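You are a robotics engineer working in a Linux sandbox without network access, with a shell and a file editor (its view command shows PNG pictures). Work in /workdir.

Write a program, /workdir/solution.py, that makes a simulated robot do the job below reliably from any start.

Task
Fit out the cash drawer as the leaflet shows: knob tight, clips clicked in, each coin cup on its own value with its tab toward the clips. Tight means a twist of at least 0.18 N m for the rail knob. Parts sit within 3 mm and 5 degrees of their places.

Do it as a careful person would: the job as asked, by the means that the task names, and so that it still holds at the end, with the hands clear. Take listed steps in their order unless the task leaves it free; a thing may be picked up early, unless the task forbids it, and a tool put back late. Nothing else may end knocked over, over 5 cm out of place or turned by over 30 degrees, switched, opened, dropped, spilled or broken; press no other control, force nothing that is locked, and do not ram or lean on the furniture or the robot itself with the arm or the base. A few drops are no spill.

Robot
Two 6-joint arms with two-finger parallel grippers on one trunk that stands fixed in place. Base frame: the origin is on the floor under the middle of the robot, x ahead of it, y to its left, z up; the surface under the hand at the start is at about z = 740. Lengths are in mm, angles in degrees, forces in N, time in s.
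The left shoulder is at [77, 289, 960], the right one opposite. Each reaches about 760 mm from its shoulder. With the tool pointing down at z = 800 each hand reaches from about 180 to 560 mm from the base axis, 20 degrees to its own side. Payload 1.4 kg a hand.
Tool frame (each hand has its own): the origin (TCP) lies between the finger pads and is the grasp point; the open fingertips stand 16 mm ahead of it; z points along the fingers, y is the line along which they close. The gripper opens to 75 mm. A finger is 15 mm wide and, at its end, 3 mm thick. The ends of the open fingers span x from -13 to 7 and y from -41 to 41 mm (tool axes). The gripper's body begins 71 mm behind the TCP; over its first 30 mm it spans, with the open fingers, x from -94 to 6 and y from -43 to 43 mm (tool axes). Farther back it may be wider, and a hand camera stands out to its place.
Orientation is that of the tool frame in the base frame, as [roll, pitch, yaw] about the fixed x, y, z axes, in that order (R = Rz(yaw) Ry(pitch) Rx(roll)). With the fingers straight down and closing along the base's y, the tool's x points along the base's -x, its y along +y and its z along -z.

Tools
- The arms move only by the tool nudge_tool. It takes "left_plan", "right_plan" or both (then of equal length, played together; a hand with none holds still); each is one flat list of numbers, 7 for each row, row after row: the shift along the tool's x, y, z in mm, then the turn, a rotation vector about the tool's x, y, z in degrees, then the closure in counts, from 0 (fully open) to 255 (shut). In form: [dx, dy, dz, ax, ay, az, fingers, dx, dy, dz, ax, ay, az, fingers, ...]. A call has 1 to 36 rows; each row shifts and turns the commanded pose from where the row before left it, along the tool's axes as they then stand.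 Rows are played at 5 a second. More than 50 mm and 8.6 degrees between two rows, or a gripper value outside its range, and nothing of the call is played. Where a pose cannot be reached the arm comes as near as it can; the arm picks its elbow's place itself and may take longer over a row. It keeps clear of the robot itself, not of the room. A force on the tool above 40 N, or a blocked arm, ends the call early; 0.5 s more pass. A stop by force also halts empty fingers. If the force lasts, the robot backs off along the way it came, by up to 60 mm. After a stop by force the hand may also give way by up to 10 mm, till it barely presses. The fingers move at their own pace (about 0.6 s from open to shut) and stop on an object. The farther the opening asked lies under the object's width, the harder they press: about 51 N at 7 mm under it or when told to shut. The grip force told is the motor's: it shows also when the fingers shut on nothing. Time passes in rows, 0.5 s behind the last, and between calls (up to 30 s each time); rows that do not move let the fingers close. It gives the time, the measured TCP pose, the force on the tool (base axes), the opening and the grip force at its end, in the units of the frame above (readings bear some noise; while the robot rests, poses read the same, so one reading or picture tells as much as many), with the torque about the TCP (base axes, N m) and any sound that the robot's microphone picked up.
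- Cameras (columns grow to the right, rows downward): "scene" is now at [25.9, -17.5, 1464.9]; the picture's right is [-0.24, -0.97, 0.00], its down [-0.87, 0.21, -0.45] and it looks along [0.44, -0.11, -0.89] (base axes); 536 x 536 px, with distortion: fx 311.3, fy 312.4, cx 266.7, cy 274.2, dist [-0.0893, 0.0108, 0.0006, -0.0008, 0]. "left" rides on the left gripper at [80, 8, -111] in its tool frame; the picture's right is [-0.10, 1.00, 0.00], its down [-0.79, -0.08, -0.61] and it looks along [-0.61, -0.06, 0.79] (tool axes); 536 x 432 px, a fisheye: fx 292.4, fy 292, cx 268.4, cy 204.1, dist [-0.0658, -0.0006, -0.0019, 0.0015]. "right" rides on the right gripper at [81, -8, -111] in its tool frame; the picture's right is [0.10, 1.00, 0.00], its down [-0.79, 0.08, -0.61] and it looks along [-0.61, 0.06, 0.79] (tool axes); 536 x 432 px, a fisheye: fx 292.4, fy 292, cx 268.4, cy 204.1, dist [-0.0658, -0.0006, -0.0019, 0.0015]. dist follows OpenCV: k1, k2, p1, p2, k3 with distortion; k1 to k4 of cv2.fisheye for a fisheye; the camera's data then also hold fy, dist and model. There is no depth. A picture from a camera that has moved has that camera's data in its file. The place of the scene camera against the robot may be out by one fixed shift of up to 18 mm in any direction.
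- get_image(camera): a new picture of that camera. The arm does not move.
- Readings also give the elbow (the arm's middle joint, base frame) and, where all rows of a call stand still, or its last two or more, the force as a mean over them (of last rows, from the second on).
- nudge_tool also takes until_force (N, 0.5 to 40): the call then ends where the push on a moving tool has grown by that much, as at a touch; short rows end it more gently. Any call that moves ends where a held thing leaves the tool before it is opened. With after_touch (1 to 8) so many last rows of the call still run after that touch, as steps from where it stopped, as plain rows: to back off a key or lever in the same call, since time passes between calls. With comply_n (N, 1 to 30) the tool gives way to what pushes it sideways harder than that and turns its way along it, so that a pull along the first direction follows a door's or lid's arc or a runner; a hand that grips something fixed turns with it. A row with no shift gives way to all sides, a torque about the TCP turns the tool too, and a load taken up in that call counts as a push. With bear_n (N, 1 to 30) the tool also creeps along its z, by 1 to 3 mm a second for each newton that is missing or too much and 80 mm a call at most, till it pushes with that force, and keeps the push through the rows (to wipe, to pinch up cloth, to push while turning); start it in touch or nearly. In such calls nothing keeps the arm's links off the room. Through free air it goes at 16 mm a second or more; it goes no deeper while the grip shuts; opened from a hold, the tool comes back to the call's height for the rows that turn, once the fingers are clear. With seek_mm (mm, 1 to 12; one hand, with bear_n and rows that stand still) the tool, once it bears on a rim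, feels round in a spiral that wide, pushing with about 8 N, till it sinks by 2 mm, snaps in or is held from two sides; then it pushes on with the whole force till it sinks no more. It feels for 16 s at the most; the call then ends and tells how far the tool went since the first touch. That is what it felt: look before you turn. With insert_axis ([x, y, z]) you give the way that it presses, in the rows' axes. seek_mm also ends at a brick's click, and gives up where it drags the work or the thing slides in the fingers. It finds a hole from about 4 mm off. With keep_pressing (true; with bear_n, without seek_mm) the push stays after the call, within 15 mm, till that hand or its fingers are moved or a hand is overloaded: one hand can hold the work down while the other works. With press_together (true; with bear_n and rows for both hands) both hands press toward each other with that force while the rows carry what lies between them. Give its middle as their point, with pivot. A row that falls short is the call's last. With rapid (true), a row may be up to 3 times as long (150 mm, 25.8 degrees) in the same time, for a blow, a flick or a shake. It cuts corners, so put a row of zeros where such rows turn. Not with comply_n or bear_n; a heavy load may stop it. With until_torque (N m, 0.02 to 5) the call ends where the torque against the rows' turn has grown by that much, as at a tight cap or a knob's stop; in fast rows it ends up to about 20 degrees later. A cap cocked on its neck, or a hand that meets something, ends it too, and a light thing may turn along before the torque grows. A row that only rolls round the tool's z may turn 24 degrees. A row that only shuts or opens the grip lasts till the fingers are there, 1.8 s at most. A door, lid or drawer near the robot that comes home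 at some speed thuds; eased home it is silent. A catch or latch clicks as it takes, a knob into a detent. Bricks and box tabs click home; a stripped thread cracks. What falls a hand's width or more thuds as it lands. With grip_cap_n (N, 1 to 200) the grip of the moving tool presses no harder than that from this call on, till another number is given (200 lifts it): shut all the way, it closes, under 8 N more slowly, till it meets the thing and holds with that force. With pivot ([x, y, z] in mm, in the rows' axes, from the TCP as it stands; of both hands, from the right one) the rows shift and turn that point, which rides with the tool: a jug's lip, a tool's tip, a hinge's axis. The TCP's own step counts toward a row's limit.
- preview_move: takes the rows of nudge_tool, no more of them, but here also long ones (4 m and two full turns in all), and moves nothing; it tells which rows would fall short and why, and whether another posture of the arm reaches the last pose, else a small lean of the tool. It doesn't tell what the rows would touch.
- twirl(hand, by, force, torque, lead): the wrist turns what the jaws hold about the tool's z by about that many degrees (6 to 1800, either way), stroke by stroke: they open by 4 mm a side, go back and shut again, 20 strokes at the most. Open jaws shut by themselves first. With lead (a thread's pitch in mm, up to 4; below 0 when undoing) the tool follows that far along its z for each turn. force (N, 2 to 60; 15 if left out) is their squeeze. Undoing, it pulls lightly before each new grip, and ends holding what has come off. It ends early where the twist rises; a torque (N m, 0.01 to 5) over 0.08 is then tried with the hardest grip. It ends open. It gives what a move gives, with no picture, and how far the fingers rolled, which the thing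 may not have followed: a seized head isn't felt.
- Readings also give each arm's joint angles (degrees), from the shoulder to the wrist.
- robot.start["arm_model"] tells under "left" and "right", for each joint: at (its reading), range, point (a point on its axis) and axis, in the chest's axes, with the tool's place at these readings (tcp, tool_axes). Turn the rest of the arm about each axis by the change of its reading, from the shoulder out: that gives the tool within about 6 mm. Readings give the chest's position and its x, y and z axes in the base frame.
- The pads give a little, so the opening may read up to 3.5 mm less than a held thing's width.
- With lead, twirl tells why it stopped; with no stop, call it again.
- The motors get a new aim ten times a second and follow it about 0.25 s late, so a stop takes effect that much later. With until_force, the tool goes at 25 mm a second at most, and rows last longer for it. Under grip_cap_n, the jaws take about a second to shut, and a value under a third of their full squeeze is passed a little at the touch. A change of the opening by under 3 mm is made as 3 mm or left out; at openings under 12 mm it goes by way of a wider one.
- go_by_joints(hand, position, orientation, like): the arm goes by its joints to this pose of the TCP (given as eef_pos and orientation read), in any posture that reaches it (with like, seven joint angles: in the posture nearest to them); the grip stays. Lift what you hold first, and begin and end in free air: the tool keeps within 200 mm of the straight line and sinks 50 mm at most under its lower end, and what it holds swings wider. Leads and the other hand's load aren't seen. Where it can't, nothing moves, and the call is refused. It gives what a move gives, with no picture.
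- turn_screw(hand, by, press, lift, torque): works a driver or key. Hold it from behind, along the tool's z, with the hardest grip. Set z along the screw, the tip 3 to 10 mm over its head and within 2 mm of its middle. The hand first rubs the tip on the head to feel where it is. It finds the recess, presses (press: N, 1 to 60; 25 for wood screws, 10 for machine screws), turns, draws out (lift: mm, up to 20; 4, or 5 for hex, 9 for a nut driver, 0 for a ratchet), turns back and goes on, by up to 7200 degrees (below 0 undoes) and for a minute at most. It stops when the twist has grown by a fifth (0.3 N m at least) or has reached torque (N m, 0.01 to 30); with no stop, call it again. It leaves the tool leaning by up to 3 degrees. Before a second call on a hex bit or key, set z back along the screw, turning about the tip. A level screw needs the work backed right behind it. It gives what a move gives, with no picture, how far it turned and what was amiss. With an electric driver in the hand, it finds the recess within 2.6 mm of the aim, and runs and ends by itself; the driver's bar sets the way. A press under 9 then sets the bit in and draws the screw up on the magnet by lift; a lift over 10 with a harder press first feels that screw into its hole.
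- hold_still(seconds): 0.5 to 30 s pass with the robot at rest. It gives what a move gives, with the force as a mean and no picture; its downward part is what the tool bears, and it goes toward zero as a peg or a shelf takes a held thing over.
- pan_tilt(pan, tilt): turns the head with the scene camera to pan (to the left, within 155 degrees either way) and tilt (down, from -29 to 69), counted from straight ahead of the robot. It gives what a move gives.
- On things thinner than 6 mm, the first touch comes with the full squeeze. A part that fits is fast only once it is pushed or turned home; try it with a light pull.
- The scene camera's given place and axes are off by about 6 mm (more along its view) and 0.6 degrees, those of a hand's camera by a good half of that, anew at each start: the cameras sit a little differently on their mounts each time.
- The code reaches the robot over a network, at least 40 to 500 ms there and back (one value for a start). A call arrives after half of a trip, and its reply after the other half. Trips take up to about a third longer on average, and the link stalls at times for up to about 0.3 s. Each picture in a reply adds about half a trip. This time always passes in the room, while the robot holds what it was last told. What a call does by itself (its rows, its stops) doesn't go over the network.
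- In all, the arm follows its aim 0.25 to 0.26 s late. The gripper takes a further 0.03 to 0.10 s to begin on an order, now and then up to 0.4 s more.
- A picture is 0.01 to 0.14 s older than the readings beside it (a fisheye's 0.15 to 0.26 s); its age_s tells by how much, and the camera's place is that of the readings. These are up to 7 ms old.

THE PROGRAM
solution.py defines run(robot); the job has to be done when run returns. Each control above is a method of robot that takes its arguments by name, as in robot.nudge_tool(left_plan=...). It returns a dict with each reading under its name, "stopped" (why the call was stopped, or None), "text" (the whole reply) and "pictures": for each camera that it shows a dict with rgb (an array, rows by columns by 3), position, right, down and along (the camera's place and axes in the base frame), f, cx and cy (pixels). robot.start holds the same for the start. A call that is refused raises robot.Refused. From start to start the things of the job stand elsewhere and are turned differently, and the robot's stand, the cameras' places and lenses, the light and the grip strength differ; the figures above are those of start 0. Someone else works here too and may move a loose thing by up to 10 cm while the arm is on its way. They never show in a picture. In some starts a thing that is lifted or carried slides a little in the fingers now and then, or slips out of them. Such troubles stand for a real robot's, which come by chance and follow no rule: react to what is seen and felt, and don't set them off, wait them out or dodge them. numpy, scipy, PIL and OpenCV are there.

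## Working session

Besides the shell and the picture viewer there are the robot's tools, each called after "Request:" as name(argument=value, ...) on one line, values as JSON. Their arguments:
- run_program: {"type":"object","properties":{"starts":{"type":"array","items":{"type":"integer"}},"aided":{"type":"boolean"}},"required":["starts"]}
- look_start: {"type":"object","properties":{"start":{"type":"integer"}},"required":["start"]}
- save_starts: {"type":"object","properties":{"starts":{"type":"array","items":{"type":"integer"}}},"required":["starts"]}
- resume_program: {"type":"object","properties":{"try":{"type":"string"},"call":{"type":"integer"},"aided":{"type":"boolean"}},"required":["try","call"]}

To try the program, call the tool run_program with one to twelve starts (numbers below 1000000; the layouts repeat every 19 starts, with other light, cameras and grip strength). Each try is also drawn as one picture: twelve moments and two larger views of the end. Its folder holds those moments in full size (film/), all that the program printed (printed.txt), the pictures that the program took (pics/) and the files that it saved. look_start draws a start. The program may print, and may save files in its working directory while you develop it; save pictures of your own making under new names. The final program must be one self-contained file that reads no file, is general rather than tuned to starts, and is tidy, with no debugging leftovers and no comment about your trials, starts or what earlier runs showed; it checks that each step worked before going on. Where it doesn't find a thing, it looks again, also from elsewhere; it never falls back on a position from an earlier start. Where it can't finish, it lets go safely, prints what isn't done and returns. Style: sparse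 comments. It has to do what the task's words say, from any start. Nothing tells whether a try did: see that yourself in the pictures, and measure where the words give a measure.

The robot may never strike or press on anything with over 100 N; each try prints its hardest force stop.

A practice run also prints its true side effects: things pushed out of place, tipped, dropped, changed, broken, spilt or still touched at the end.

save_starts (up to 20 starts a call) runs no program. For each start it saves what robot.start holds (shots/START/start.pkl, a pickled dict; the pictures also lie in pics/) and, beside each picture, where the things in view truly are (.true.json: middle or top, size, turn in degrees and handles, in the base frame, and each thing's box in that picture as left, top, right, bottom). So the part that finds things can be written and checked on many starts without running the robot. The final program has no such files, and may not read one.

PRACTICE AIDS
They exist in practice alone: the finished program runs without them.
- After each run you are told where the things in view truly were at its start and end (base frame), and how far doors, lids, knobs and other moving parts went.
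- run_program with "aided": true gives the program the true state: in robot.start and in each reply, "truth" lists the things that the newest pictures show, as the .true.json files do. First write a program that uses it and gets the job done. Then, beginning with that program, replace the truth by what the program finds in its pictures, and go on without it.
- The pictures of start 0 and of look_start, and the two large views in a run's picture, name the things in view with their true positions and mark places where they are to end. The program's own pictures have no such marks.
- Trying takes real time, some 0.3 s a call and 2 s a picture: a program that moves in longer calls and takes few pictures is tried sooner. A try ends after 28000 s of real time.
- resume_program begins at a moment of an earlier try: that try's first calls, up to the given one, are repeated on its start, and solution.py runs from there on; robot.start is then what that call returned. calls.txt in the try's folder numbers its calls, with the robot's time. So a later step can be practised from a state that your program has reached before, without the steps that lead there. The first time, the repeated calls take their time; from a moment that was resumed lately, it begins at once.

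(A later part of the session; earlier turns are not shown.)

```bash
cd /workdir && cat dev/s1.py dev/s2.py dev/s3.py
```

```text
def aligned(part, T, like):
    """Of the poses in which the part looks the same, the one nearest to like."""
    if part.kind == "knob":
        x = like[:3, 0] @ T[:3, :3]
        return T @ pose(R=rz(heading(x)))
    twins = [T]
    if part.turns == 180:
        flips = (rz(180), rx(180), ry(180))
        twins += [T @ pose(part.model.middle - R @ part.model.middle, R) for R in flips]
    return min(twins, key=lambda U: gap_between(U, like)[1])


def reach(arm, W, way, backs):
    """Goes in to W by steps, each of which makes up for what the last one lacked."""
    for back in backs:
        U = shifted(W, way * back)
        stopped, miss = arm.glide(U), arm.miss(U)
        log("approach", back, miss)  #D
        if stopped or miss[:3] @ way < -4.5:
            raise Trouble("the fingers met something")
        arm.correct(U)
    if np.abs(miss[:3] @ W[:3, :3] * (1, 0.6, 1)).max() > 1.5:
        arm.glide(U)


def take(cell, thing, hold):
    """Closes the fingers on the thing, unless a last look shows that the hold no longer suits."""
    arm = hold.arm
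    cell.other(arm).park()
    arm.travel(arm.above(hold.W, hold.way, 42), hold.gap)
    seen, thing.sure = cell.review(arm.look(), arm, thing), False
    if not seen:
        raise Trouble("it is not in sight")
    thing.T = aligned(thing.part, thing.T, hold.T)
    W = thing.T @ hold.G
    if hold.rough:
        W = shifted(hold.W, apply(W, 12 * Z) - apply(hold.W, 12 * Z))
    far, turn = gap_between(W, hold.W)[0], gap_between(thing.T, hold.T)[1]
    log("take", far, turn, clearance(hand_at(W, hold.gap), cell.standing(thing), 2))  #D
    if far > 8 or turn > 8 or slack(arm.posture.joints(W)) < 1 or clearance(hand_at(W, hold.gap), cell.standing(thing), 2) < -0.5:
        thing.sure = True
        return False
    try:
        reach(arm, W, hold.way, (13, 0))
        arm.close(thing, hold)
    except Trouble:
        arm.withdraw(hold.way)
        raise
    thing.sure = True
    return True


def hand_over(cell, leg):
    """One hand holds the thing up, and the other, led by its camera, takes it."""
    giver, taker, hold = leg.take.arm, leg.put.arm, leg.put
    thing = giver.held
    taker.park()
    giver.travel(leg.meeting @ leg.take.G)
    T = giver.W @ giver.grip
    taker.travel(leg.meeting @ hold.G @ pose((0, 0, -50)), min(75, hold.width + 18))
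    try:
        for back, size in ((22, 2.2), (0, 1)):
            view = taker.look()
            giver.check_hold()
            others = cell.seen(thing, taker)
            found = Sighting(view, thing.part, T, others, spread(2 * size, 2.2 * size))
            found = track(view, thing.part, found.T, others)
            log("passed", found, "change", (inv(T) @ found.T)[:3, 3], rotvec((inv(T) @ found.T)[:3, :3]))  #D
            if found.score < 0.5:
                raise Trouble("the other hand can't make it out")
            thing.T = T = aligned(thing.part, found.T, T)
            giver.grip, W = inv(giver.W) @ T, T @ hold.G
            if clearance(hand_at(W, taker.gap), hand_at(giver.W, giver.gap), 3) < 2:
                raise Trouble("it has turned in the fingers")
            reach(taker, W, -W[:3, 2], (back,) if back else (11, 0))
        taker.close(thing, hold)
    except Trouble:
        taker.withdraw(-taker.W[:3, 2], 50)
        raise
    giver.held = None
    giver.play([giver.aim], [min(75, giver.width + 14)])
    giver.withdraw(-giver.W[:3, 2], 50)
    giver.park()


def inspect(cell, arm, view):
    """Makes sure that the thing is still held, and finds out if it has slid in the fingers."""
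    thing, W = arm.held, arm.W
    arm.check_hold()
    others, T, pads = cell.seen(thing, arm), W @ arm.grip, apply(W, (0, 0, 8))
    root = in_axes(W[:3, :3], spread((0.5, 0.4, 0.5), (0.9, 0.5, 0.4)))
    tight = Sighting(view, thing.part, T, others, root, pads)
    score, best = max(0.4, tight.score + 0.06), twist(root @ tight.fit.tempered(15)[0], pads) @ T if tight.score > 0.4 else T
    log("held", tight, "change", (inv(T) @ best)[:3, 3], rotvec((inv(T) @ best)[:3, :3]))  #D
    trials = [(0, 1.5)] + [(turn, 5) for turn in (0, 15, -15, 30, -30, 50, -50)]
    for k, (turn, askew) in enumerate(trials if thing.part is not DIVIDER else ()):
        if k and score > 0.62:
            break
        root = in_axes(W[:3, :3], spread((3, 0.6, 3), (askew, 5, askew)))
        wide = Sighting(view, thing.part, twist(np.r_[0, 0, 0, W[:3, 1] * turn], pads) @ T, others, root, pads)
        if wide.score > score + 0.03 * bool(k):
            score, best = wide.score, wide.T
            log("SLID", wide, "change", (inv(T) @ best)[:3, 3], rotvec((inv(T) @ best)[:3, :3]))  #D
    thing.T = aligned(thing.part, best, T)
    arm.grip = inv(W) @ thing.T


def inspect_from_side(cell, arm):
    """The other hand's camera sees what the own one, which looks along the pads, can't."""
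    thing, W, other = arm.held, arm.W, cell.other(arm)
    thing.T = T = W @ arm.grip
    side = unit(W[:3, 1] * np.sign(W[1, 1] * other.side) + 0.6 * Z)
    view = cell.look_at(thing.centre, [other], (), cell.fixed[1:2], side, thing=thing)[1]
    arm.check_hold()
    for size in (1, 2.5):
        root = in_axes(W[:3, :3], spread((3 * size, 0.5, 3 * size), (0.4, 4 * size, 0.4)))
        sighting = Sighting(view, thing.part, T, cell.seen(thing, other), root, apply(W, (0, 0, 8)))
        log("side", sighting, "change", (inv(T) @ sighting.T)[:3, 3], rotvec((inv(T) @ sighting.T)[:3, :3]))  #D
        if sighting.score > SURE:
            thing.T = aligned(thing.part, sighting.T, T)
            arm.grip = inv(W) @ thing.T
            return


class Guide:
    """Leads a held thing down to its goal. place is how far it is to be off: along x, along y and in turn."""

    def __init__(self, cell, arm, goal):
        self.cell, self.arm, self.goal, self.place = cell, arm, goal, np.zeros(3)

    def at(self, h):
        x, y, yaw = self.place
        return twist(np.array([x, y, h, 0, 0, yaw]), self.goal[:3, 3]) @ self.goal @ inv(self.arm.grip)

    def offset(self, point=(0, 0, 0)):
        point = self.goal[:3, 3] + point
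        return apply(self.arm.W @ self.arm.grip @ inv(self.goal), point) - point

    def go(self, *heights, pace=10.0):
        """Gives the height reached."""
        stopped = self.arm.play([self.arm.order(self.at(h)) for h in heights], None, pace)
        log("go", heights[-1], self.place, "is", self.offset(), "F", self.arm.force, "M", self.arm.torque * 10, "gap", self.arm.gap)  #D
        self.arm.check_hold()
        if stopped:
            raise Trouble(stopped)
        return self.offset()[2]

    def hover(self, h):
        """Comes to rest at this height, led by the cameras."""
        arm = self.arm
        arm.travel(arm.above(self.at(h), Z, 14))
        for rise in (7, 0):
            inspect(self.cell, arm, arm.look(self.cell.fixed[1:2]))
            if rise and arm.held.part is DIVIDER:
                inspect_from_side(self.cell, arm)
            self.go(h + rise)
            arm.correct(self.at(h + rise))

    def peck(self, rim, point=(0, 0, 0), along_x=X, along_y=Y, play=0.6, tries=25, sunk=3.3):
        """Lowers a point of the part on the rim of its hole, each time where the hole most likely is, till it sinks.

        along_x and along_y are the changes of place that move the point by a millimetre that way, or None."""
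        free = np.array([along_x is not None, along_y is not None])
        moves = np.array([way for way in (along_x, along_y) if way is not None], float)
        spots = np.stack(np.meshgrid(*[np.arange(-4, 4.1, 0.25)] * len(moves)), -1).reshape(-1, len(moves))
        odds, aim = (1 + (spots ** 2).sum(1) / 2) ** -2.5, np.zeros(len(moves))
        for _ in range(tries):
            if self.go(rim + 2.5, rim + 2.5, rim - 1, rim - 6) < rim - sunk:
                return
            landed = self.offset(point)[:2][free]
            odds *= 1 - 0.9 * np.exp(-((spots - landed) ** 2).sum(1) / (2 * play ** 2))
            target = spots[odds.argmax()]
            self.place = self.place + (target - aim + 0.6 * np.clip(aim - landed, -3, 3)) @ moves
            aim = target
        raise Trouble("it does not go in")


def set_down(guide):
    guide.hover(14)
    guide.go(4, -2.5)


def let_go(arm, gap, way):
    thing = arm.held
    thing.T, arm.held = arm.W @ arm.grip, None
    arm.play([arm.aim], [gap])
    arm.withdraw(way)


def put_away(cell, arm):
    """Lowers what the hand holds, as it hangs, onto the nearest free place or else onto what is below, and lets go."""
    thing, W, others = arm.held, arm.W, cell.obstacles(arm)
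    low, centre = lowest(arm.bodies(W)), apply(W @ arm.grip, thing.part.model.middle) * (1, 1, 0)
    free = (U for place in sorted(PLACES, key=lambda p: np.linalg.norm(p - centre)) for U in [shifted(W, place - centre - Z * low)]
            if slack(arm.posture.joints(U)) > 2 and clearance(arm.bodies(shifted(U, Z * 6)), others, 5) >= 5)
    try:
        U = next(free, None)
        if U is None:
            U = next(U for down in range(0, 400, 3) for U in [shifted(W, -Z * down)] if clearance(arm.bodies(U), others, 2) < 2)
        arm.travel(arm.above(U, Z, 15))
        arm.glide(U, None, 8)
    finally:
        if arm.held:
            let_go(arm, min(75, arm.gap + 14), Z)
        thing.sure = False


def seat_divider(guide):
    """Lowers the rear end into its slot, which begins higher up, then the front end."""
    guide.place[0] = -2.8
    guide.hover(42)
    guide.peck(39, (62, 0, 0), None, Y, 0.7, 10)
    guide.place[0] -= guide.offset()[0]
    guide.peck(33, (-62, 0, 0), X, (0, 0.5, -math.degrees(1 / 124)), 0.7)
    if guide.go(-3) > 2 and guide.go(8, -6) > 2:
        raise Trouble("it sticks in the slots")


def seat_rail(guide):
    """Threads the rail on the stud, then turns it till it drops on the pegs."""
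    guide.hover(23)
    guide.peck(19.8)
    guide.peck(8.5, (0, 141, 0), (0, 0, -math.degrees(1 / 141)), None, 1.0, 12)
    guide.go(-2)


def seat_clip(guide):
    """Puts the peg in its socket and presses till it clicks."""
    guide.hover(12)
    clicks = guide.cell.clicks
    guide.peck(8.3)
    for h in (-7, -13, -18, -23):
        guide.go(h, pace=5)
        if guide.cell.clicks > clicks:
            break
    guide.arm.held.fast = guide.cell.clicks > clicks
    guide.go(0)


def seat_cup(guide):
    """Keeps off the walls on the way down, and comes to the middle of the cell just above the ribs."""
    x, y = guide.goal[:2, 3]
    off = np.array([-2.0 if x > -78 else 1.0, -np.sign(y) * 1.5 * (abs(y) > 75), 0])
    guide.place += off
    guide.hover(46)
    for h, share in ((36, 1), (25, 0.5), (11, 0), (3, 0)):
        reached = guide.go(h)
        if reached > h + 3:
            guide.peck(reached + 1, play=1.2, sunk=4)
        guide.place[:2] += 0.7 * np.clip(share * off[:2] - guide.offset()[:2], -3, 3)
    if guide.go(-3) > 2:
        guide.peck(7, play=1.5, sunk=4)
        guide.go(-3)


def best_stroke(cell, arms):
    """The arm, and the hand's poses along the longest clockwise stroke that it can give the knob on its stud."""
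    found, others = [], cell.standing(cell.knob)
    turns = np.array([pose((RAIL_X, 0, RAIL_TOP), rz(-a)) for a in np.arange(0, 560, 8)])
    for arm in arms:
        for tilt in np.arange(-30, 53, 7.5):
            R = hand_down(0, tilt)
            W = turns @ pose((0, 0, 19.5) - 10 * R[:, 2], R)
            q = np.array([arm.posture.joints(shifted(W, Z * up)) for up in (-8, 14)])
            fine = (slack(q).min(0) > 3) & (np.abs(np.diff(q[0], axis=0, prepend=q[0, :1])).max(1) < 25)
            run = 0
            for k, good in enumerate(fine):
                run = min(run + 1, 20) if good else 0
                if run > 3:
                    span = slice(k + 1 - run, k + 1)
                    found.append((tilt ** 2 / 400 - run - 0.05 * slack(q[:, span]).min(), arm, W[span]))
    for _, arm, W in sorted(found, key=lambda f: f[0])[:150]:
        if all(clearance(hand_at(U, 38), others, 3) >= 3 for U in W[::-2]):
            return arm, W
    raise Trouble("no hand can turn it")


def seat_knob(guide):
    guide.hover(14)
    guide.peck(10.7, play=1.0, sunk=2.4)


def knob_height(cell, arm):
    """How far the knob stands above the rail."""
    knob = cell.knob
    T = pose((RAIL_X, 0, knob.T[2, 3]))
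    sighting = Sighting(arm.look(cell.fixed[1:2]), KNOB, T, cell.seen(knob, arm), spread((0.5, 0.5, 2.5), 0.5))
    log("knob", sighting)  #D
    if sighting.score < SURE:
        knob.sure = False
        raise Trouble("it is not on the stud")
    knob.T = pose(sighting.T[:3, 3])
    return knob.T[2, 3] - RAIL_TOP


def tighten(cell):
    """Turns the knob stroke by stroke till it is down on the rail and resists with about twice the twist asked."""
    arm, stroke = best_stroke(cell, cell.arms)
    cell.other(arm).park()
    arm.travel(arm.above(shifted(stroke[0], Z * 6), Z, 35), 40)
    h, drag, checked = knob_height(cell, arm), [0.08], []
    arm.play([arm.order(shifted(stroke[0], Z * up)) for up in (h + 15, h)], None, 15)
    for count in range(1, 90):
        path = [shifted(W, Z * (h - 0.5)) for W in stroke]
        arm.play([arm.aim], [0], grip_cap_n=200)
        stopped, most = arm.play([arm.order(W) for W in path[1:]], until_torque=0.45), 0.0
        at = int(np.argmin([gap_between(W, arm.W)[1] for W in path]))
        if stopped and "torque" not in stopped:
            raise Trouble(stopped)
        if not stopped:
            drag.append(arm.torque[2])
            h = max(0.5, h - 8 * at / 360)
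        while stopped and at + 1 < len(path) and most < 0.36:
            at += 1
            arm.glide(path[at])
            most = max(most, arm.torque[2] - np.median(drag))
        log("stroke", count, at, "h %.1f most %.2f" % (h, most), arm.torque[2], arm.gap)  #D
        arm.play([arm.aim] + [arm.order(W) for W in path[at::-2] + path[:1] * 2], [40] * 30, 45, 17, rapid=True)
        if stopped or count % 4 == 0:
            h = knob_height(cell, arm)
            checked.append(h)
            if h < 1.8 and most > (0.36 if len(checked) < 14 else 0.24):
                arm.glide(arm.above(arm.W, Z, 35))
                return
            if h > 2.5 and len(checked) > 2 and h > checked[-3] - 0.3:
                break
    arm.glide(arm.above(arm.W, Z, 35))
    raise Trouble("it does not run down its thread")


def sits(cell, view, arm, thing, goal):
    """Tells whether the picture shows the thing at its goal; if not, it is looked for anew."""
    part, others = thing.part, cell.seen(thing, arm)
    there = Sighting(view, part, goal, others, spread((1.2, 1.2, 0.8), (0.7, 0.7, 1.5)))
    free = track(view, part, there.T, others)
    best = free if free.score > there.score + 0.08 else there
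    far, turn = difference(part, best.T, goal)
    log("sits", thing.name, there, free, far, turn)  #D
    thing.T, thing.sure = best.T, best.score > 0.5
    if thing.sure and far < (5 if part is KNOB else 2.7) and turn < 4.5:
        thing.T = goal
        return True
    return False


def fit(cell, thing, goals, seat, fees=0.0, tries=8):
    """Brings the thing to one of the goals, and tells whether it is seen to sit there."""
    shunned, fumbles = [], 0
    for _ in range(tries):
        arm, leg = cell.holder(thing), None
        try:
            if not arm and not cell.find(thing):
                return False
            leg = Planner(cell, thing, goals, fees, shunned).plan(arm, bool(arm) and fumbles > 1)
            log("PLAN", thing.name, leg)  #D
            if not leg:
                thing.sure = False
                if arm:
                    put_away(cell, arm)
                continue
            if not arm:
                fumbles = 0
                if not take(cell, thing, leg.take):
                    continue
            if leg.meeting is not None:
                hand_over(cell, leg)
            arm = leg.put.arm
            (seat if leg.final else set_down)(Guide(cell, arm, leg.put.T))
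            let_go(arm, leg.put.gap, leg.put.way)
            view = arm.look()
            if leg.final and sits(cell, view, arm, thing, leg.put.T @ pose(Z * 6.7 * (thing.part is KNOB))):
                thing.done = True
                return True
            thing.sure = cell.spot(view, arm, thing, 1)
        except Trouble as trouble:
            log("TROUBLE", thing.name, trouble)  #D
            fumbles += 1
            if not arm and leg:
                shunned.append(leg.take.W)
    if arm := cell.holder(thing):
        put_away(cell, arm)
    return False


def fit_dividers(cell):
    for divider in sorted(cell.dividers, key=lambda t: t.centre[1] if t.sure else 1e4):
        taken = [round(t.T[1, 3]) for t in cell.dividers if t.done]
        slots = [y for y in (-75, 0, 75) if y not in taken]
        if not divider.done:
            fit(cell, divider, [pose((39.6, slots[0], FLOOR), rz(a)) for a in (0, 180)], seat_divider)
    return all(t.done for t in cell.dividers)


def fit_rail(cell):
    return cell.rail.done or fit(cell, cell.rail, [pose((RAIL_X, 0, LEDGE), rz(a)) for a in (-90, 90)], seat_rail)


def fit_knob(cell):
    knob = cell.knob
    for _ in range(4):
        if not knob.fast and (knob.done or fit(cell, knob, [pose((RAIL_X, 0, RAIL_TOP), rz(a)) for a in range(0, 360, 15)], seat_knob)):
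            try:
                tighten(cell)
                knob.fast = True
            except Trouble as trouble:
                log("TROUBLE", trouble)  #D
                knob.done = knob.sure
    return knob.fast


def fit_clips(cell):
    """Clips behind the rail go first, while the way over it is free; those from the holder leave the far sockets to the rest."""
    def order(clip):
        return (3, 0) if clip.T is None else (1 if clip.at_home else 0 if clip.centre[0] > 150 else 2, clip.centre[1])

    for clip in sorted(cell.clips, key=order) * 2:
        if not clip.done:
            sockets = [y for y in COLUMNS if all(abs(t.T[1, 3] - y) > 9 for t in cell.clips if t.done)]
            strays = sum(not t.done and order(t)[0] > 1 for t in cell.clips)
            sockets = np.array(sockets[:len(sockets) - strays * (order(clip)[0] == 1)])
            fit(cell, clip, [pose((RAIL_X, y, RAIL_TOP)) for y in sockets], seat_clip, (sockets - sockets.min()) / 50)
    return all(t.done and t.fast for t in cell.clips)


def fit_cups(cell):
    for x, paints in CUP_ROWS:
        for paint, y in list(zip(paints, COLUMNS))[::-1]:
            if not cell.cups[paint].done:
                fit(cell, cell.cups[paint], [pose((x, y, FLOOR))], seat_cup)
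    return all(cup.done for cup in cell.cups.values())
```

```bash
cd /workdir && cat dev/a1.py dev/c1.py
```

```text
class Trouble(Exception):
    """A step did not work out."""


def lowest(bodies):
    return min(apply(T, model.corners)[:, 2].min() for model, T in bodies)


def in_axes(R, root):
    return np.kron(np.eye(2), R) @ root


class Arm:
    """One arm with its camera. Poses named W are the hand's true ones, in the station's frame."""

    def __init__(self, cell, name):
        self.cell, self.name, self.side = cell, name, 1 if name == "left" else -1
        self.read(cell.robot.start)
        self.mount = self.stated_mount = inv(self.reading) @ View(cell.robot.start["pictures"][name]).T
        self.mount_root = in_axes(self.mount[:3, :3], spread((3, 3, 7), 0.4))
        self.rest = inverse(self.side, pose((300, 520 * self.side, 930), hand_down(30 * self.side)))
        self.aim, self.trim, self.closure, self.gain = self.reading, np.zeros(6), 0.0, np.ones(3)
        self.posture = self.held = self.grip = self.width = None

    def read(self, reply):
        R = Rotation.from_euler("xyz", reply[self.name + "_orientation"], degrees=True).as_matrix()
        self.reading = pose(reply[self.name + "_eef_pos"], R)
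        self.q, self.gap = inverse(self.side, self.reading), reply[self.name + "_finger_gap"]
        self.force, self.torque = np.array(reply[self.name + "_force"]), np.array(reply[self.name + "_torque"])

    @property
    def W(self):
        return self.posture.true(self.q)

    def bodies(self, W, gap=None):
        held = [(self.held.part.model, W @ self.grip)] if self.held else []
        return hand_at(W, self.gap if gap is None else gap) + held

    def order(self, W):
        """The pose to command for the hand to be at W."""
        q = self.posture.joints(twist(self.trim, W[:3, 3]) @ W)
        if slack(q) < 0:
            raise Trouble("out of reach")
        return forward(self.side, q)

    def play(self, poses, gaps=None, pace=45.0, swing=8.4, **options):
        """Plays commanded poses, each with an opening or None. Tells why the arm stopped early, if it did."""
        rows, last = [], self.aim
        for T, gap in zip(poses, gaps or [None] * len(poses)):
            if gap is not None:
                self.closure = float(np.clip(255 - gap * 255 / 75, 0, 255))
            far, turn = gap_between(last, T)
            count = max(1, math.ceil(far / pace), math.ceil(turn / swing))
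            rows += [(blend(last, T, (i + 1) / count), self.closure) for i in range(count)]
            last = T
        for first in range(0, len(rows), 36):
            plan, last = [], self.aim
            for T, closure in rows[first:first + 36]:
                step, last = inv(last) @ T, T
                plan += [*map(float, step[:3, 3]), *map(float, rotvec(step[:3, :3])), closure]
            reply = self.cell.call("nudge_tool", **{self.name + "_plan": plan}, **options)
            self.aim = self.reading if reply["stopped"] else last
            if reply["stopped"]:
                log("STOP", self.name, reply["stopped"])  #D
                return reply["stopped"]

    def glide(self, W, gap=None, pace=25.0, **options):
        return self.play([self.order(W)], [gap], pace, **options)

    def miss(self, W):
        here = self.W
        return np.r_[W[:3, 3] - here[:3, 3], rotvec(W[:3, :3] @ here[:3, :3].T)]

    def correct(self, W):
        """Lets later commands make up for what the hand now lacks of W."""
        self.trim = np.clip(self.trim + self.miss(W) * np.repeat((1, 0.7), 3), *np.outer((-1, 1), np.repeat((7, 2), 3)))

    def above(self, W, way, far):
        """The pose that far from W along the way, drawn toward the shoulder if it is out of reach."""
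        inward = unit((apply(self.posture.base, self.posture.foot) - W[:3, 3]) * (1, 1, 0))
        poses = (shifted(W, way * far + inward * far * pull) for pull in (0, 0.1, 0.2, 0.35, 0.6, 1, -0.3, -0.6))
        return next((U for U in poses if slack(self.posture.joints(U)) > 1), W)

    def raised(self, W, height):
        up = max(0.0, height - lowest(self.bodies(W)))
        return [self.above(W, Z, min(up, 30)), self.above(W, Z, up)]

    def arc(self, A, B):
        """Hand poses from A to B with the joints turning evenly."""
        first, last = self.posture.joints(A), self.posture.joints(B)
        count = max(1, math.ceil(np.abs(last - first).max() / 7.5))
        while True:
            path = [self.posture.true(first + (last - first) * i / count) for i in range(count + 1)]
            if all(far < 44 and turn < 8.2 for far, turn in map(gap_between, path, path[1:])):
                return path[1:]
            count += 1

    def routes(self, A, B):
        """Ways from A to B as rise, passage and descent, plain ones first."""
        far, turn = gap_between(A, B)
        if far < 130 and turn < 35:
            yield [], [blend(A, B, t) for t in np.linspace(0, 1, int(far / 20 + turn / 6) + 2)[1:]], []
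        for height in (92, 140, 200):
            rise, descent = self.raised(A, height), self.raised(B, height)[::-1]
            yield rise, self.arc(rise[-1], descent[0]), descent[1:] + [B]
            middle = (self.posture.joints(rise[-1]) + self.posture.joints(descent[0])) / 2
            middle[1:5] = 20, 85, 60, 0
            middle = self.posture.true(middle)
            yield rise, self.arc(rise[-1], middle) + self.arc(middle, descent[0]), descent[1:] + [B]

    def travel(self, W, gap=None):
        """Goes to W by a way that is clear of all that is known."""
        self.trim, start = np.zeros(6), self.W
        if slack(self.posture.joints(W)) < 0.5:
            raise Trouble("out of reach")
        if slack(self.q) < 0.5:
            start = self.posture.true(np.clip(np.nan_to_num(self.q, nan=30), LOW + (1, 1, 23, 1, 1, 1), HIGH - 1))
        others, wide = self.cell.obstacles(self), max(self.gap, gap or 0)

        def free(U):
            return clearance(self.bodies(U, wide), others, 14)

        for rise, passage, descent in self.routes(start, W):
            need = min(12, free(rise[-1] if rise else start) - 1, free(passage[-1]) - 1)
            if all(slack(self.posture.joints(U)) > 0.3 for U in rise + passage + descent) and all(
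                    free(U) >= max(need, 3 if rise else 1) for U in passage):
                path = rise + (passage if rise else passage[-1:]) + descent
                path = [U for U, before in zip(path, [start] + path) if max(gap_between(U, before)) > 0.3] or [W]
                stopped = self.play([self.order(U) for U in path], [None] * min(len(rise), len(path) - 1) + [gap] * len(path))
                self.check_hold()
                if not stopped and np.linalg.norm(self.miss(W)[:3]) > 8:
                    self.aim = self.reading
                    stopped = self.glide(W)
                if stopped or np.linalg.norm(self.miss(W)[:3]) > 8:
                    raise Trouble(stopped or "the arm fell short")
                return
        raise Trouble("no free way")

    @property
    def parked(self):
        return np.abs(self.q - self.rest).max() < 5

    def park(self):
        if not self.parked:
            self.travel(self.posture.true(self.rest))

    def close(self, thing, hold):
        """Grips the thing, which the pads then centre and square."""
        self.play([self.aim], [0], grip_cap_n=200 if thing.part.kind != "cup" else 30)
        log("closed", self.gap, hold.width)  #D
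        if not max(0.5, hold.width - (14 if hold.rough else 4.5)) < self.gap < hold.width + 3:
            self.play([self.aim], [max(hold.gap, self.gap + 6)])
            raise Trouble("the fingers missed it")
        pads = inv(self.W) @ thing.T @ hold.G
        turn = np.degrees(np.cross(pads[:3, 1], Y)) * (not hold.rough)
        square = twist(np.r_[0, -apply(pads, 12 * Z)[1], 0, turn], apply(pads, 12 * Z))
        self.held, self.grip, self.width = thing, square @ pads @ inv(hold.G), self.gap

    def check_hold(self):
        if self.held and self.gap < max(0.45, 0.4 * self.width - 1):
            self.held.T, self.held.sure, self.held = self.W @ self.grip, False, None
            raise Trouble("it slipped out")

    def withdraw(self, way, far=42):
        W, self.trim = self.W, np.zeros(6)
        self.play([self.order(self.above(W, way, far * share)) for share in (0.5, 1)], None, 15)

    def picture(self):
        time.sleep(0.25)
        view = View(self.cell.call("get_image", camera=self.name)["pictures"][self.name])
        self.reading = view.T @ inv(self.stated_mount)
        self.q = inverse(self.side, self.reading)
        return view

    def calibrate(self):
        """Finds how the camera sits on the hand from the fingers in a picture."""
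        view = self.picture()
        view.T = self.mount
        fit = Fit([(view, [(BOARD, inv(self.W))])], [(make_hand(round(self.gap, 1)), HERE)], self.mount[:3, 3], self.mount_root, spacing=3)
        log("mount", self.name, self.mount_root @ fit.z, fit.support, fit.seen)  #D
        if fit.support > 0.35:
            z, information = fit.tempered(40)
            self.mount = inv(twist(self.mount_root @ z, self.mount[:3, 3])) @ self.mount
            self.mount_root = self.mount_root @ np.linalg.cholesky(np.linalg.inv(information))
        return fit.support > 0.35

    def look(self, marks=None):
        """A picture, with the camera placed by the fixed things in it."""
        view, cell = self.picture(), self.cell
        marks = marks or cell.fixed[:2]
        for again in (False, True):
            W = self.posture.foresee(self.q)
            view.T = W @ self.mount
            others = [body for body in cell.seen(None, self) if all(body[0] is not model for model, _ in marks)]
            vague = np.linalg.norm(self.posture.root[:3]) > 6
            fit = Fit([(view, others)], marks, W[:3, 3], self.posture.root, starts=6 if vague else 3)
            view.placed = fit.seen > (120 if vague else 20) and fit.support > (0.42 if vague else 0.3)
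            log("look", self.name, W[:3, 3], "fix", self.posture.root @ fit.z, "sup %.2f" % fit.support, fit.seen, view.placed)  #D
            if view.placed:
                z, information = fit.tempered(30)
                self.posture.learn(-z, information)
            if view.placed or again or fit.seen < 150:
                break
            self.posture.doubt(5, 0.7)
        view.T = self.W @ self.mount
        if self.held:
            self.held.T = self.W @ self.grip
        self.gain = balance(view, cell.seen(None, self), self.gain)
        return view


SURE = 0.55
USUAL = {"divider": (-85, 255, 0), "rail": (0, 400, 0), "knob": (-60, 345, 0), "clip": (180, 200, 0), "cup": (0, -330, 0)}
SWEEP = np.array([(x, y, 0) for x in (-110, 175) for y in (-470, -280, -90, 90, 280, 470)], float)
TRUNK = Model().rod((0, 0, 600), (0, 0, 1500), 75, "hand", 8).done(25)


class Cell:
    """The robot and what it knows of the station."""

    def __init__(self, robot):
        self.robot, self.arms, self.clicks = robot, [], 0
        self.arms = [Arm(self, "left"), Arm(self, "right")]
        self.fixed, self.trunk, self.scene, self.scene_gain = [(BOARD, HERE), (DRAWER, HERE)], None, None, np.ones(3)
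        self.dividers = [Thing(DIVIDER, "divider") for _ in range(3)]
        self.rail, self.knob = Thing(RAIL, "rail"), Thing(KNOB, "knob")
        self.clips = [Thing(CLIP, "clip") for _ in range(4)]
        self.cups = {paint: Thing(part, paint + " cup") for paint, part in CUPS.items()}
        self.things = self.dividers + [self.rail, self.knob] + self.clips + list(self.cups.values())

    def call(self, name, **arguments):
        reply = getattr(self.robot, name)(**arguments)
        self.clicks += any("heard" in line and ("snap" in line or "click" in line) for line in reply["text"].splitlines())
        for arm in self.arms if "left_eef_pos" in reply else ():
            arm.read(reply)
        return reply

    def other(self, arm):
        return self.arms[arm is self.arms[0]]

    def holder(self, thing):
        return next((arm for arm in self.arms if arm.held is thing), None)

    def lying(self, but=None):
        return [t for t in self.things if t is not but and t.T is not None and not self.holder(t)]

    def standing(self, but=None):
        """All but the hands and what they hold."""
        return self.fixed + [self.trunk] + [t.body for t in self.lying(but)]

    def obstacles(self, arm):
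        other = self.other(arm)
        return self.standing() + other.bodies(other.W)

    def seen(self, but, arm=None):
        """What a camera can expect to see."""
        bodies = self.fixed + [t.body for t in self.lying(but) if t.sure]
        for each in self.arms if arm else ():
            if each is arm or not each.parked:
                bodies.append((make_hand(round(each.gap)), each.W))
            if each.held not in (None, but):
                bodies.append((each.held.part.model, each.W @ each.grip))
        return bodies

    def relief(self, but=None):
        return Relief([(BOARD, HERE), (DRAWER, HERE)] + [t.body for t in self.lying(but) if t.done])

    def begin(self):
        for arm in self.arms:
            count = math.ceil(np.abs(arm.rest - arm.q).max() / 5) + 1
            arm.play([forward(arm.side, arm.q + (arm.rest - arm.q) * (i + 1) / count) for i in range(count)])
        for pan, tilt in ((0, 60), (-12, 54), (12, 66)):
            self.call("pan_tilt", pan=pan, tilt=tilt)
            view = View(self.call("get_image", camera="scene")["pictures"]["scene"])
            fit = find_station(view, 754)
            log("station", fit.T[:3, 3], fit.support)  #D
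            if fit.support > 0.3:
                break
        else:
            raise Trouble("the drawer is not in sight")
        station = pose((*fit.T[:2, 3], 754), rz(heading(fit.T[:3, 0])))
        self.trunk, self.scene_pose = (TRUNK, inv(station)), inv(fit.T)
        for arm in self.arms:
            arm.posture = Posture(arm.side, station)
        self.overview(view)
        leaflet = find_leaflet(self.scene, self.fixed)
        self.fixed.append((LEAFLET, pose((210, 0, TABLE)) if leaflet is None else leaflet))
        for arm in self.arms:
            self.warm_up(arm)
            if arm.side > 0:
                self.check_stock(arm)
        for cup in self.cups.values():
            self.glimpse(cup)
        for thing in self.things[::-1]:
            self.find(thing, True)

    def overview(self, view=None):
        if view is None:
            for arm in self.arms:
                arm.park()
            view = View(self.call("get_image", camera="scene")["pictures"]["scene"])
        view.T = self.scene_pose @ view.T
        fit = Fit([(view, [t.body for t in self.lying() if t.sure])], self.fixed[:2], np.zeros(3), spread((4, 4, 1), (0.2, 0.2, 1)))
        view.T = inv(fit.move) @ view.T
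        self.scene, self.scene_gain = view, balance(view, self.seen(None), self.scene_gain)

    def viewpoint(self, target, arms, past, side, ranges, thing):
        """An arm and a pose from which its camera has a near and open view of the target, unlike the past ones."""
        found = []
        for arm in arms or self.arms:
            other = self.other(arm)
            ahead, busy = heading(target - apply(arm.posture.base, arm.posture.foot)), other.held is not None
            poses = [pose(target - R @ (28, 0, far), R) for far in ((130, 170, 220) if busy else ranges)
                     for yaw in range(-120, 121, 30) for pitch in (-15, 0, 12, 25, 38) for roll in (0, 20, -20, 35, -35)
                     for R in [hand_down(ahead + yaw, pitch, roll)]]
            poses = np.array([shifted(W, Z * max(0, 100 - W[2, 3])) for W in poses])
            eyes = (poses @ arm.mount)[:, :3, 3]
            far = np.linalg.norm(eyes - target, axis=1)
            costs = strain(arm, poses) + far / 70 + (5 if busy else 3) * (1 - (eyes - target) @ side / far)
            costs += sum(2 * np.exp(-np.linalg.norm(eyes - eye, axis=1) / 70) for eye in past) + 1.0 * (not other.parked)
            around = target + np.array([(0, 0, 0), (14, 0, 0), (-14, 0, 0), (0, 14, 0), (0, -14, 0)])
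            if thing:
                around = np.vstack([around] + [apply(thing.T, hull.mean(0)) for hull in thing.part.hulls[:2]] * 2)
            for k in np.argsort(costs)[:120 if busy else 70]:
                hand = arm.bodies(poses[k], 75)
                if np.isfinite(costs[k]) and clearance(hand, self.standing(), 20) >= 20 and (
                        not busy or clearance(hand, other.bodies(other.W), 50) >= 50):
                    depths = np.linalg.norm(around - eyes[k], axis=1)
                    bodies = self.seen(thing, arm if busy else None) + [(make_hand(75), poses[k])]
                    hidden = cast(bodies, eyes[k], (around - eyes[k]) / depths[:, None])[0] < depths - (20 if thing else 45)
                    found.append((costs[k] + 3 * hidden.mean(), arm, poses[k]))
        if not found:
            raise Trouble("no place to look from")
        return min(found, key=lambda f: f[0])[1:]

    def look_at(self, target, arms=None, past=(), marks=None, side=Z, ranges=(85, 115, 160), thing=None):
        arm, W = self.viewpoint(np.array(target, float), arms, past, side, ranges, thing)
        if not self.other(arm).held:
            self.other(arm).park()
        arm.travel(W, 75)
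        return arm, arm.look(marks)

    def warm_up(self, arm):
        """Learns where the camera sits on the hand and where the hand truly is."""
        self.other(arm).park()
        arm.travel(pose((-95, 330 * arm.side, 135), hand_down(35 * arm.side, -8)), 75)
        good = 0
        for gap in (75, 30, 55, 15):
            if good < 2:
                arm.play([arm.aim], [gap])
                good += arm.calibrate()
        past = []
        for target in ((-60, 150, 20), (40, 230, 20), (0, 100, 20), (-60, 260, 0)):
            if len(past) < 1 or np.linalg.norm(arm.posture.root[:3]) > 6 and not view.placed:
                view = self.look_at(np.multiply(target, (1, arm.side, 1)), [arm], past)[1]
                past.append(view.T[:3, 3])
        if not view.placed:
            raise Trouble("the %s hand's camera can't make out the drawer" % arm.name)

    def check_stock(self, arm):
        """Looks for the parts that come in holders."""
        stock = [(part.model, T) for part, homes in HOMES.items() for T in homes]
        for target in ((-70, 290, 15), (90, 290, 25)):
            view = self.look_at(target, [arm], (), self.fixed[:2] + stock)[1]
            for part, homes in HOMES.items():
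                for home in homes:
                    self.check_home(view, arm, part, home)
        for thing in [self.knob] + self.clips:
            if not thing.sure and not self.spot(view, arm, thing) and thing.part is CLIP:
                break

    def check_home(self, view, arm, part, home):
        alike = [t for t in self.things if t.part is part]
        if all(t.sure for t in alike) or any(t.sure and difference(part, t.T, home)[0] < 10 for t in alike):
            return
        others = self.seen(None, arm) + [(p.model, T) for p, homes in HOMES.items() for T in homes if T is not home]
        sighting = Sighting(view, part, home, others, spread((1.5, 1, 0.5), (0.7, 0.7, 1)))
        log("home", part.kind, home[:3, 3], sighting)  #D
        if sighting.score > SURE:
            thing = next(t for t in alike if not t.sure)
            thing.T, thing.sure = sighting.T, True

    def spot(self, view, arm, thing, doubt=0):
        """Updates a thing from a hand's picture and tells whether it was seen. The more doubt, the more poses are tried."""
        part, others, relief = thing.part, self.seen(thing, arm), self.relief(thing)
        found = []
        if thing.T is not None:
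            found = [grounded(view, track(view, part, thing.T, others), others, relief)]
            log("track", thing.name, found[0])  #D
            if found[0].share < 0.6 and not doubt:
                return False
        if not (found and thing.sure) or found[0].score < (0.8 if doubt else 0.65):
            found += detect(view, part, others, relief, None if thing.T is None else thing.centre, 160, doubt > 1)[:1]
            log("detect", thing.name, *found)  #D
        best = max(found, key=lambda s: s.rank + 0.03 * (s is found[0] and thing.sure), default=None)
        if best and best.score > SURE:
            thing.T, thing.sure = best.T, best.fit.seen > 35
            return thing.sure
        if not best or best.score < 0.35:
            thing.sure = False
        return False

    def review(self, view, arm, thing, doubt=1):
        """Updates the thing and the loose things around it. Tells whether the thing was seen."""
        seen = self.spot(view, arm, thing, doubt)
        for other in self.lying(thing):
            if not other.done and view.inside(view.project(other.centre), 30):
                if np.linalg.norm(other.centre - thing.centre) < (115 if other.sure else 170):
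                    self.spot(view, arm, other)
        return seen

    def glimpse(self, thing):
        """Takes the rough place of a thing from the scene camera's last picture."""
        others = self.fixed + [t.body for t in self.lying(thing)]
        found = detect(self.scene, thing.part, others, self.relief(thing))[:1]
        log("glimpse", thing.name, *found)  #D
        thing.T = found[0].T if found and found[0].score > 0.3 else None

    def approach(self, thing):
        """Looks at where the thing is believed to be, from a second side if need be."""
        past = []
        while thing.T is not None and len(past) < 2:
            try:
                arm, view = self.look_at(thing.centre, None, past, thing=thing)
            except Trouble:
                break
            past.append(view.T[:3, 3])
            if self.review(view, arm, thing, len(past)):
                return True
        return False

    def find(self, thing, fresh=False):
        """Tells whether the thing's pose is known, after a search with all cameras if need be."""
        last = np.array(USUAL[thing.part.kind]) if thing.T is None else thing.centre
        if thing.sure or self.approach(thing):
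            return True
        if not fresh:
            self.overview()
        self.glimpse(thing)
        if self.approach(thing):
            return True
        for target in sorted(SWEEP, key=lambda p: np.linalg.norm(p - last)):
            try:
                arm, view = self.look_at(target, ranges=(150, 190))
            except Trouble:
                continue
            for found in detect(view, thing.part, self.seen(thing, arm), self.relief(thing))[:2]:
                log("sweep", thing.name, found)  #D
                thing.T, thing.sure = found.T, found.score > 0.7 and found.fit.seen > 100
                if thing.sure or found.score > 0.4 and self.approach(thing):
                    return True
        thing.T = None
        return False
```

Request:
run_program(starts=[3], aided=true)

```text
start 3: the program ran to its end; ended at 1188 s after 787 calls; force stops 1, the hardest at 54 N; side effects: none; picture: runs/025_start3/film.png
truly, at the start (base frame, mm): note divider middle [340.0, 175.0, 774.0], turned -90.0 degrees; note divider middle [340.0, 215.0, 774.0], turned -90.0 degrees; note divider middle [340.0, 255.0, 774.0], turned -90.0 degrees; clip rail middle [425.0, 360.0, 767.0], turned 0.0 degrees; coin cup middle [471.0, -424.0, 780.0], turned 101.0 degrees; coin cup middle [385.0, -275.0, 780.0], turned -90.0 degrees; coin cup middle [567.0, -385.0, 780.0], turned -11.0 degrees; coin cup middle [305.0, -275.0, 780.0], turned -90.0 degrees; coin cup middle [299.0, -487.0, 775.0], turned -178.0 degrees; coin cup middle [547.0, -303.0, 780.0], turned -27.0 degrees; coin cup middle [305.0, -380.0, 780.0], turned -90.0 degrees; coin cup middle [465.0, -275.0, 780.0], turned -90.0 degrees; rail knob middle [388.0,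 316.0, 767.0], turned -5.0 degrees; note clip middle [525.0, 304.0, 787.0], turned -90.0 degrees; note clip middle [524.0, 260.0, 787.0], turned -90.0 degrees; note clip middle [525.0, 216.0, 787.0], turned -90.0 degrees
truly, at the end (base frame, mm): note divider middle [465.0, -115.0, 778.0], turned -90.0 degrees; note divider middle [465.0, -40.0, 778.0], turned -90.0 degrees; note divider middle [466.0, 35.0, 778.0], turned -90.0 degrees; clip rail middle [540.0, -41.0, 803.0], turned -90.0 degrees; coin cup middle [372.0, 74.0, 784.0], turned -90.0 degrees; coin cup middle [373.0, -3.0, 784.0], turned -90.0 degrees; coin cup middle [373.0, -78.0, 784.0], turned -90.0 degrees; coin cup middle [372.0, -153.0, 784.0], turned -90.0 degrees; coin cup middle [321.0, 72.0, 784.0], turned -90.0 degrees; coin cup middle [321.0, -3.0, 784.0], turned -90.0 degrees; coin cup middle [321.0, -78.0, 784.0], turned -90.0 degrees; coin cup middle [321.0, -152.0, 788.0], turned -90.0 degrees; rail knob middle [539.0, -40.0, 821.0], turned -80.0 degrees; note clip middle [504.0, 72.0, 794.0], turned -90.0 degrees; note clip middle [504.0, -3.0, 794.0], turned -90.0 degrees; note clip middle [504.0, -78.0, 794.0], turned -90.0 degrees
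['purple cup']
```

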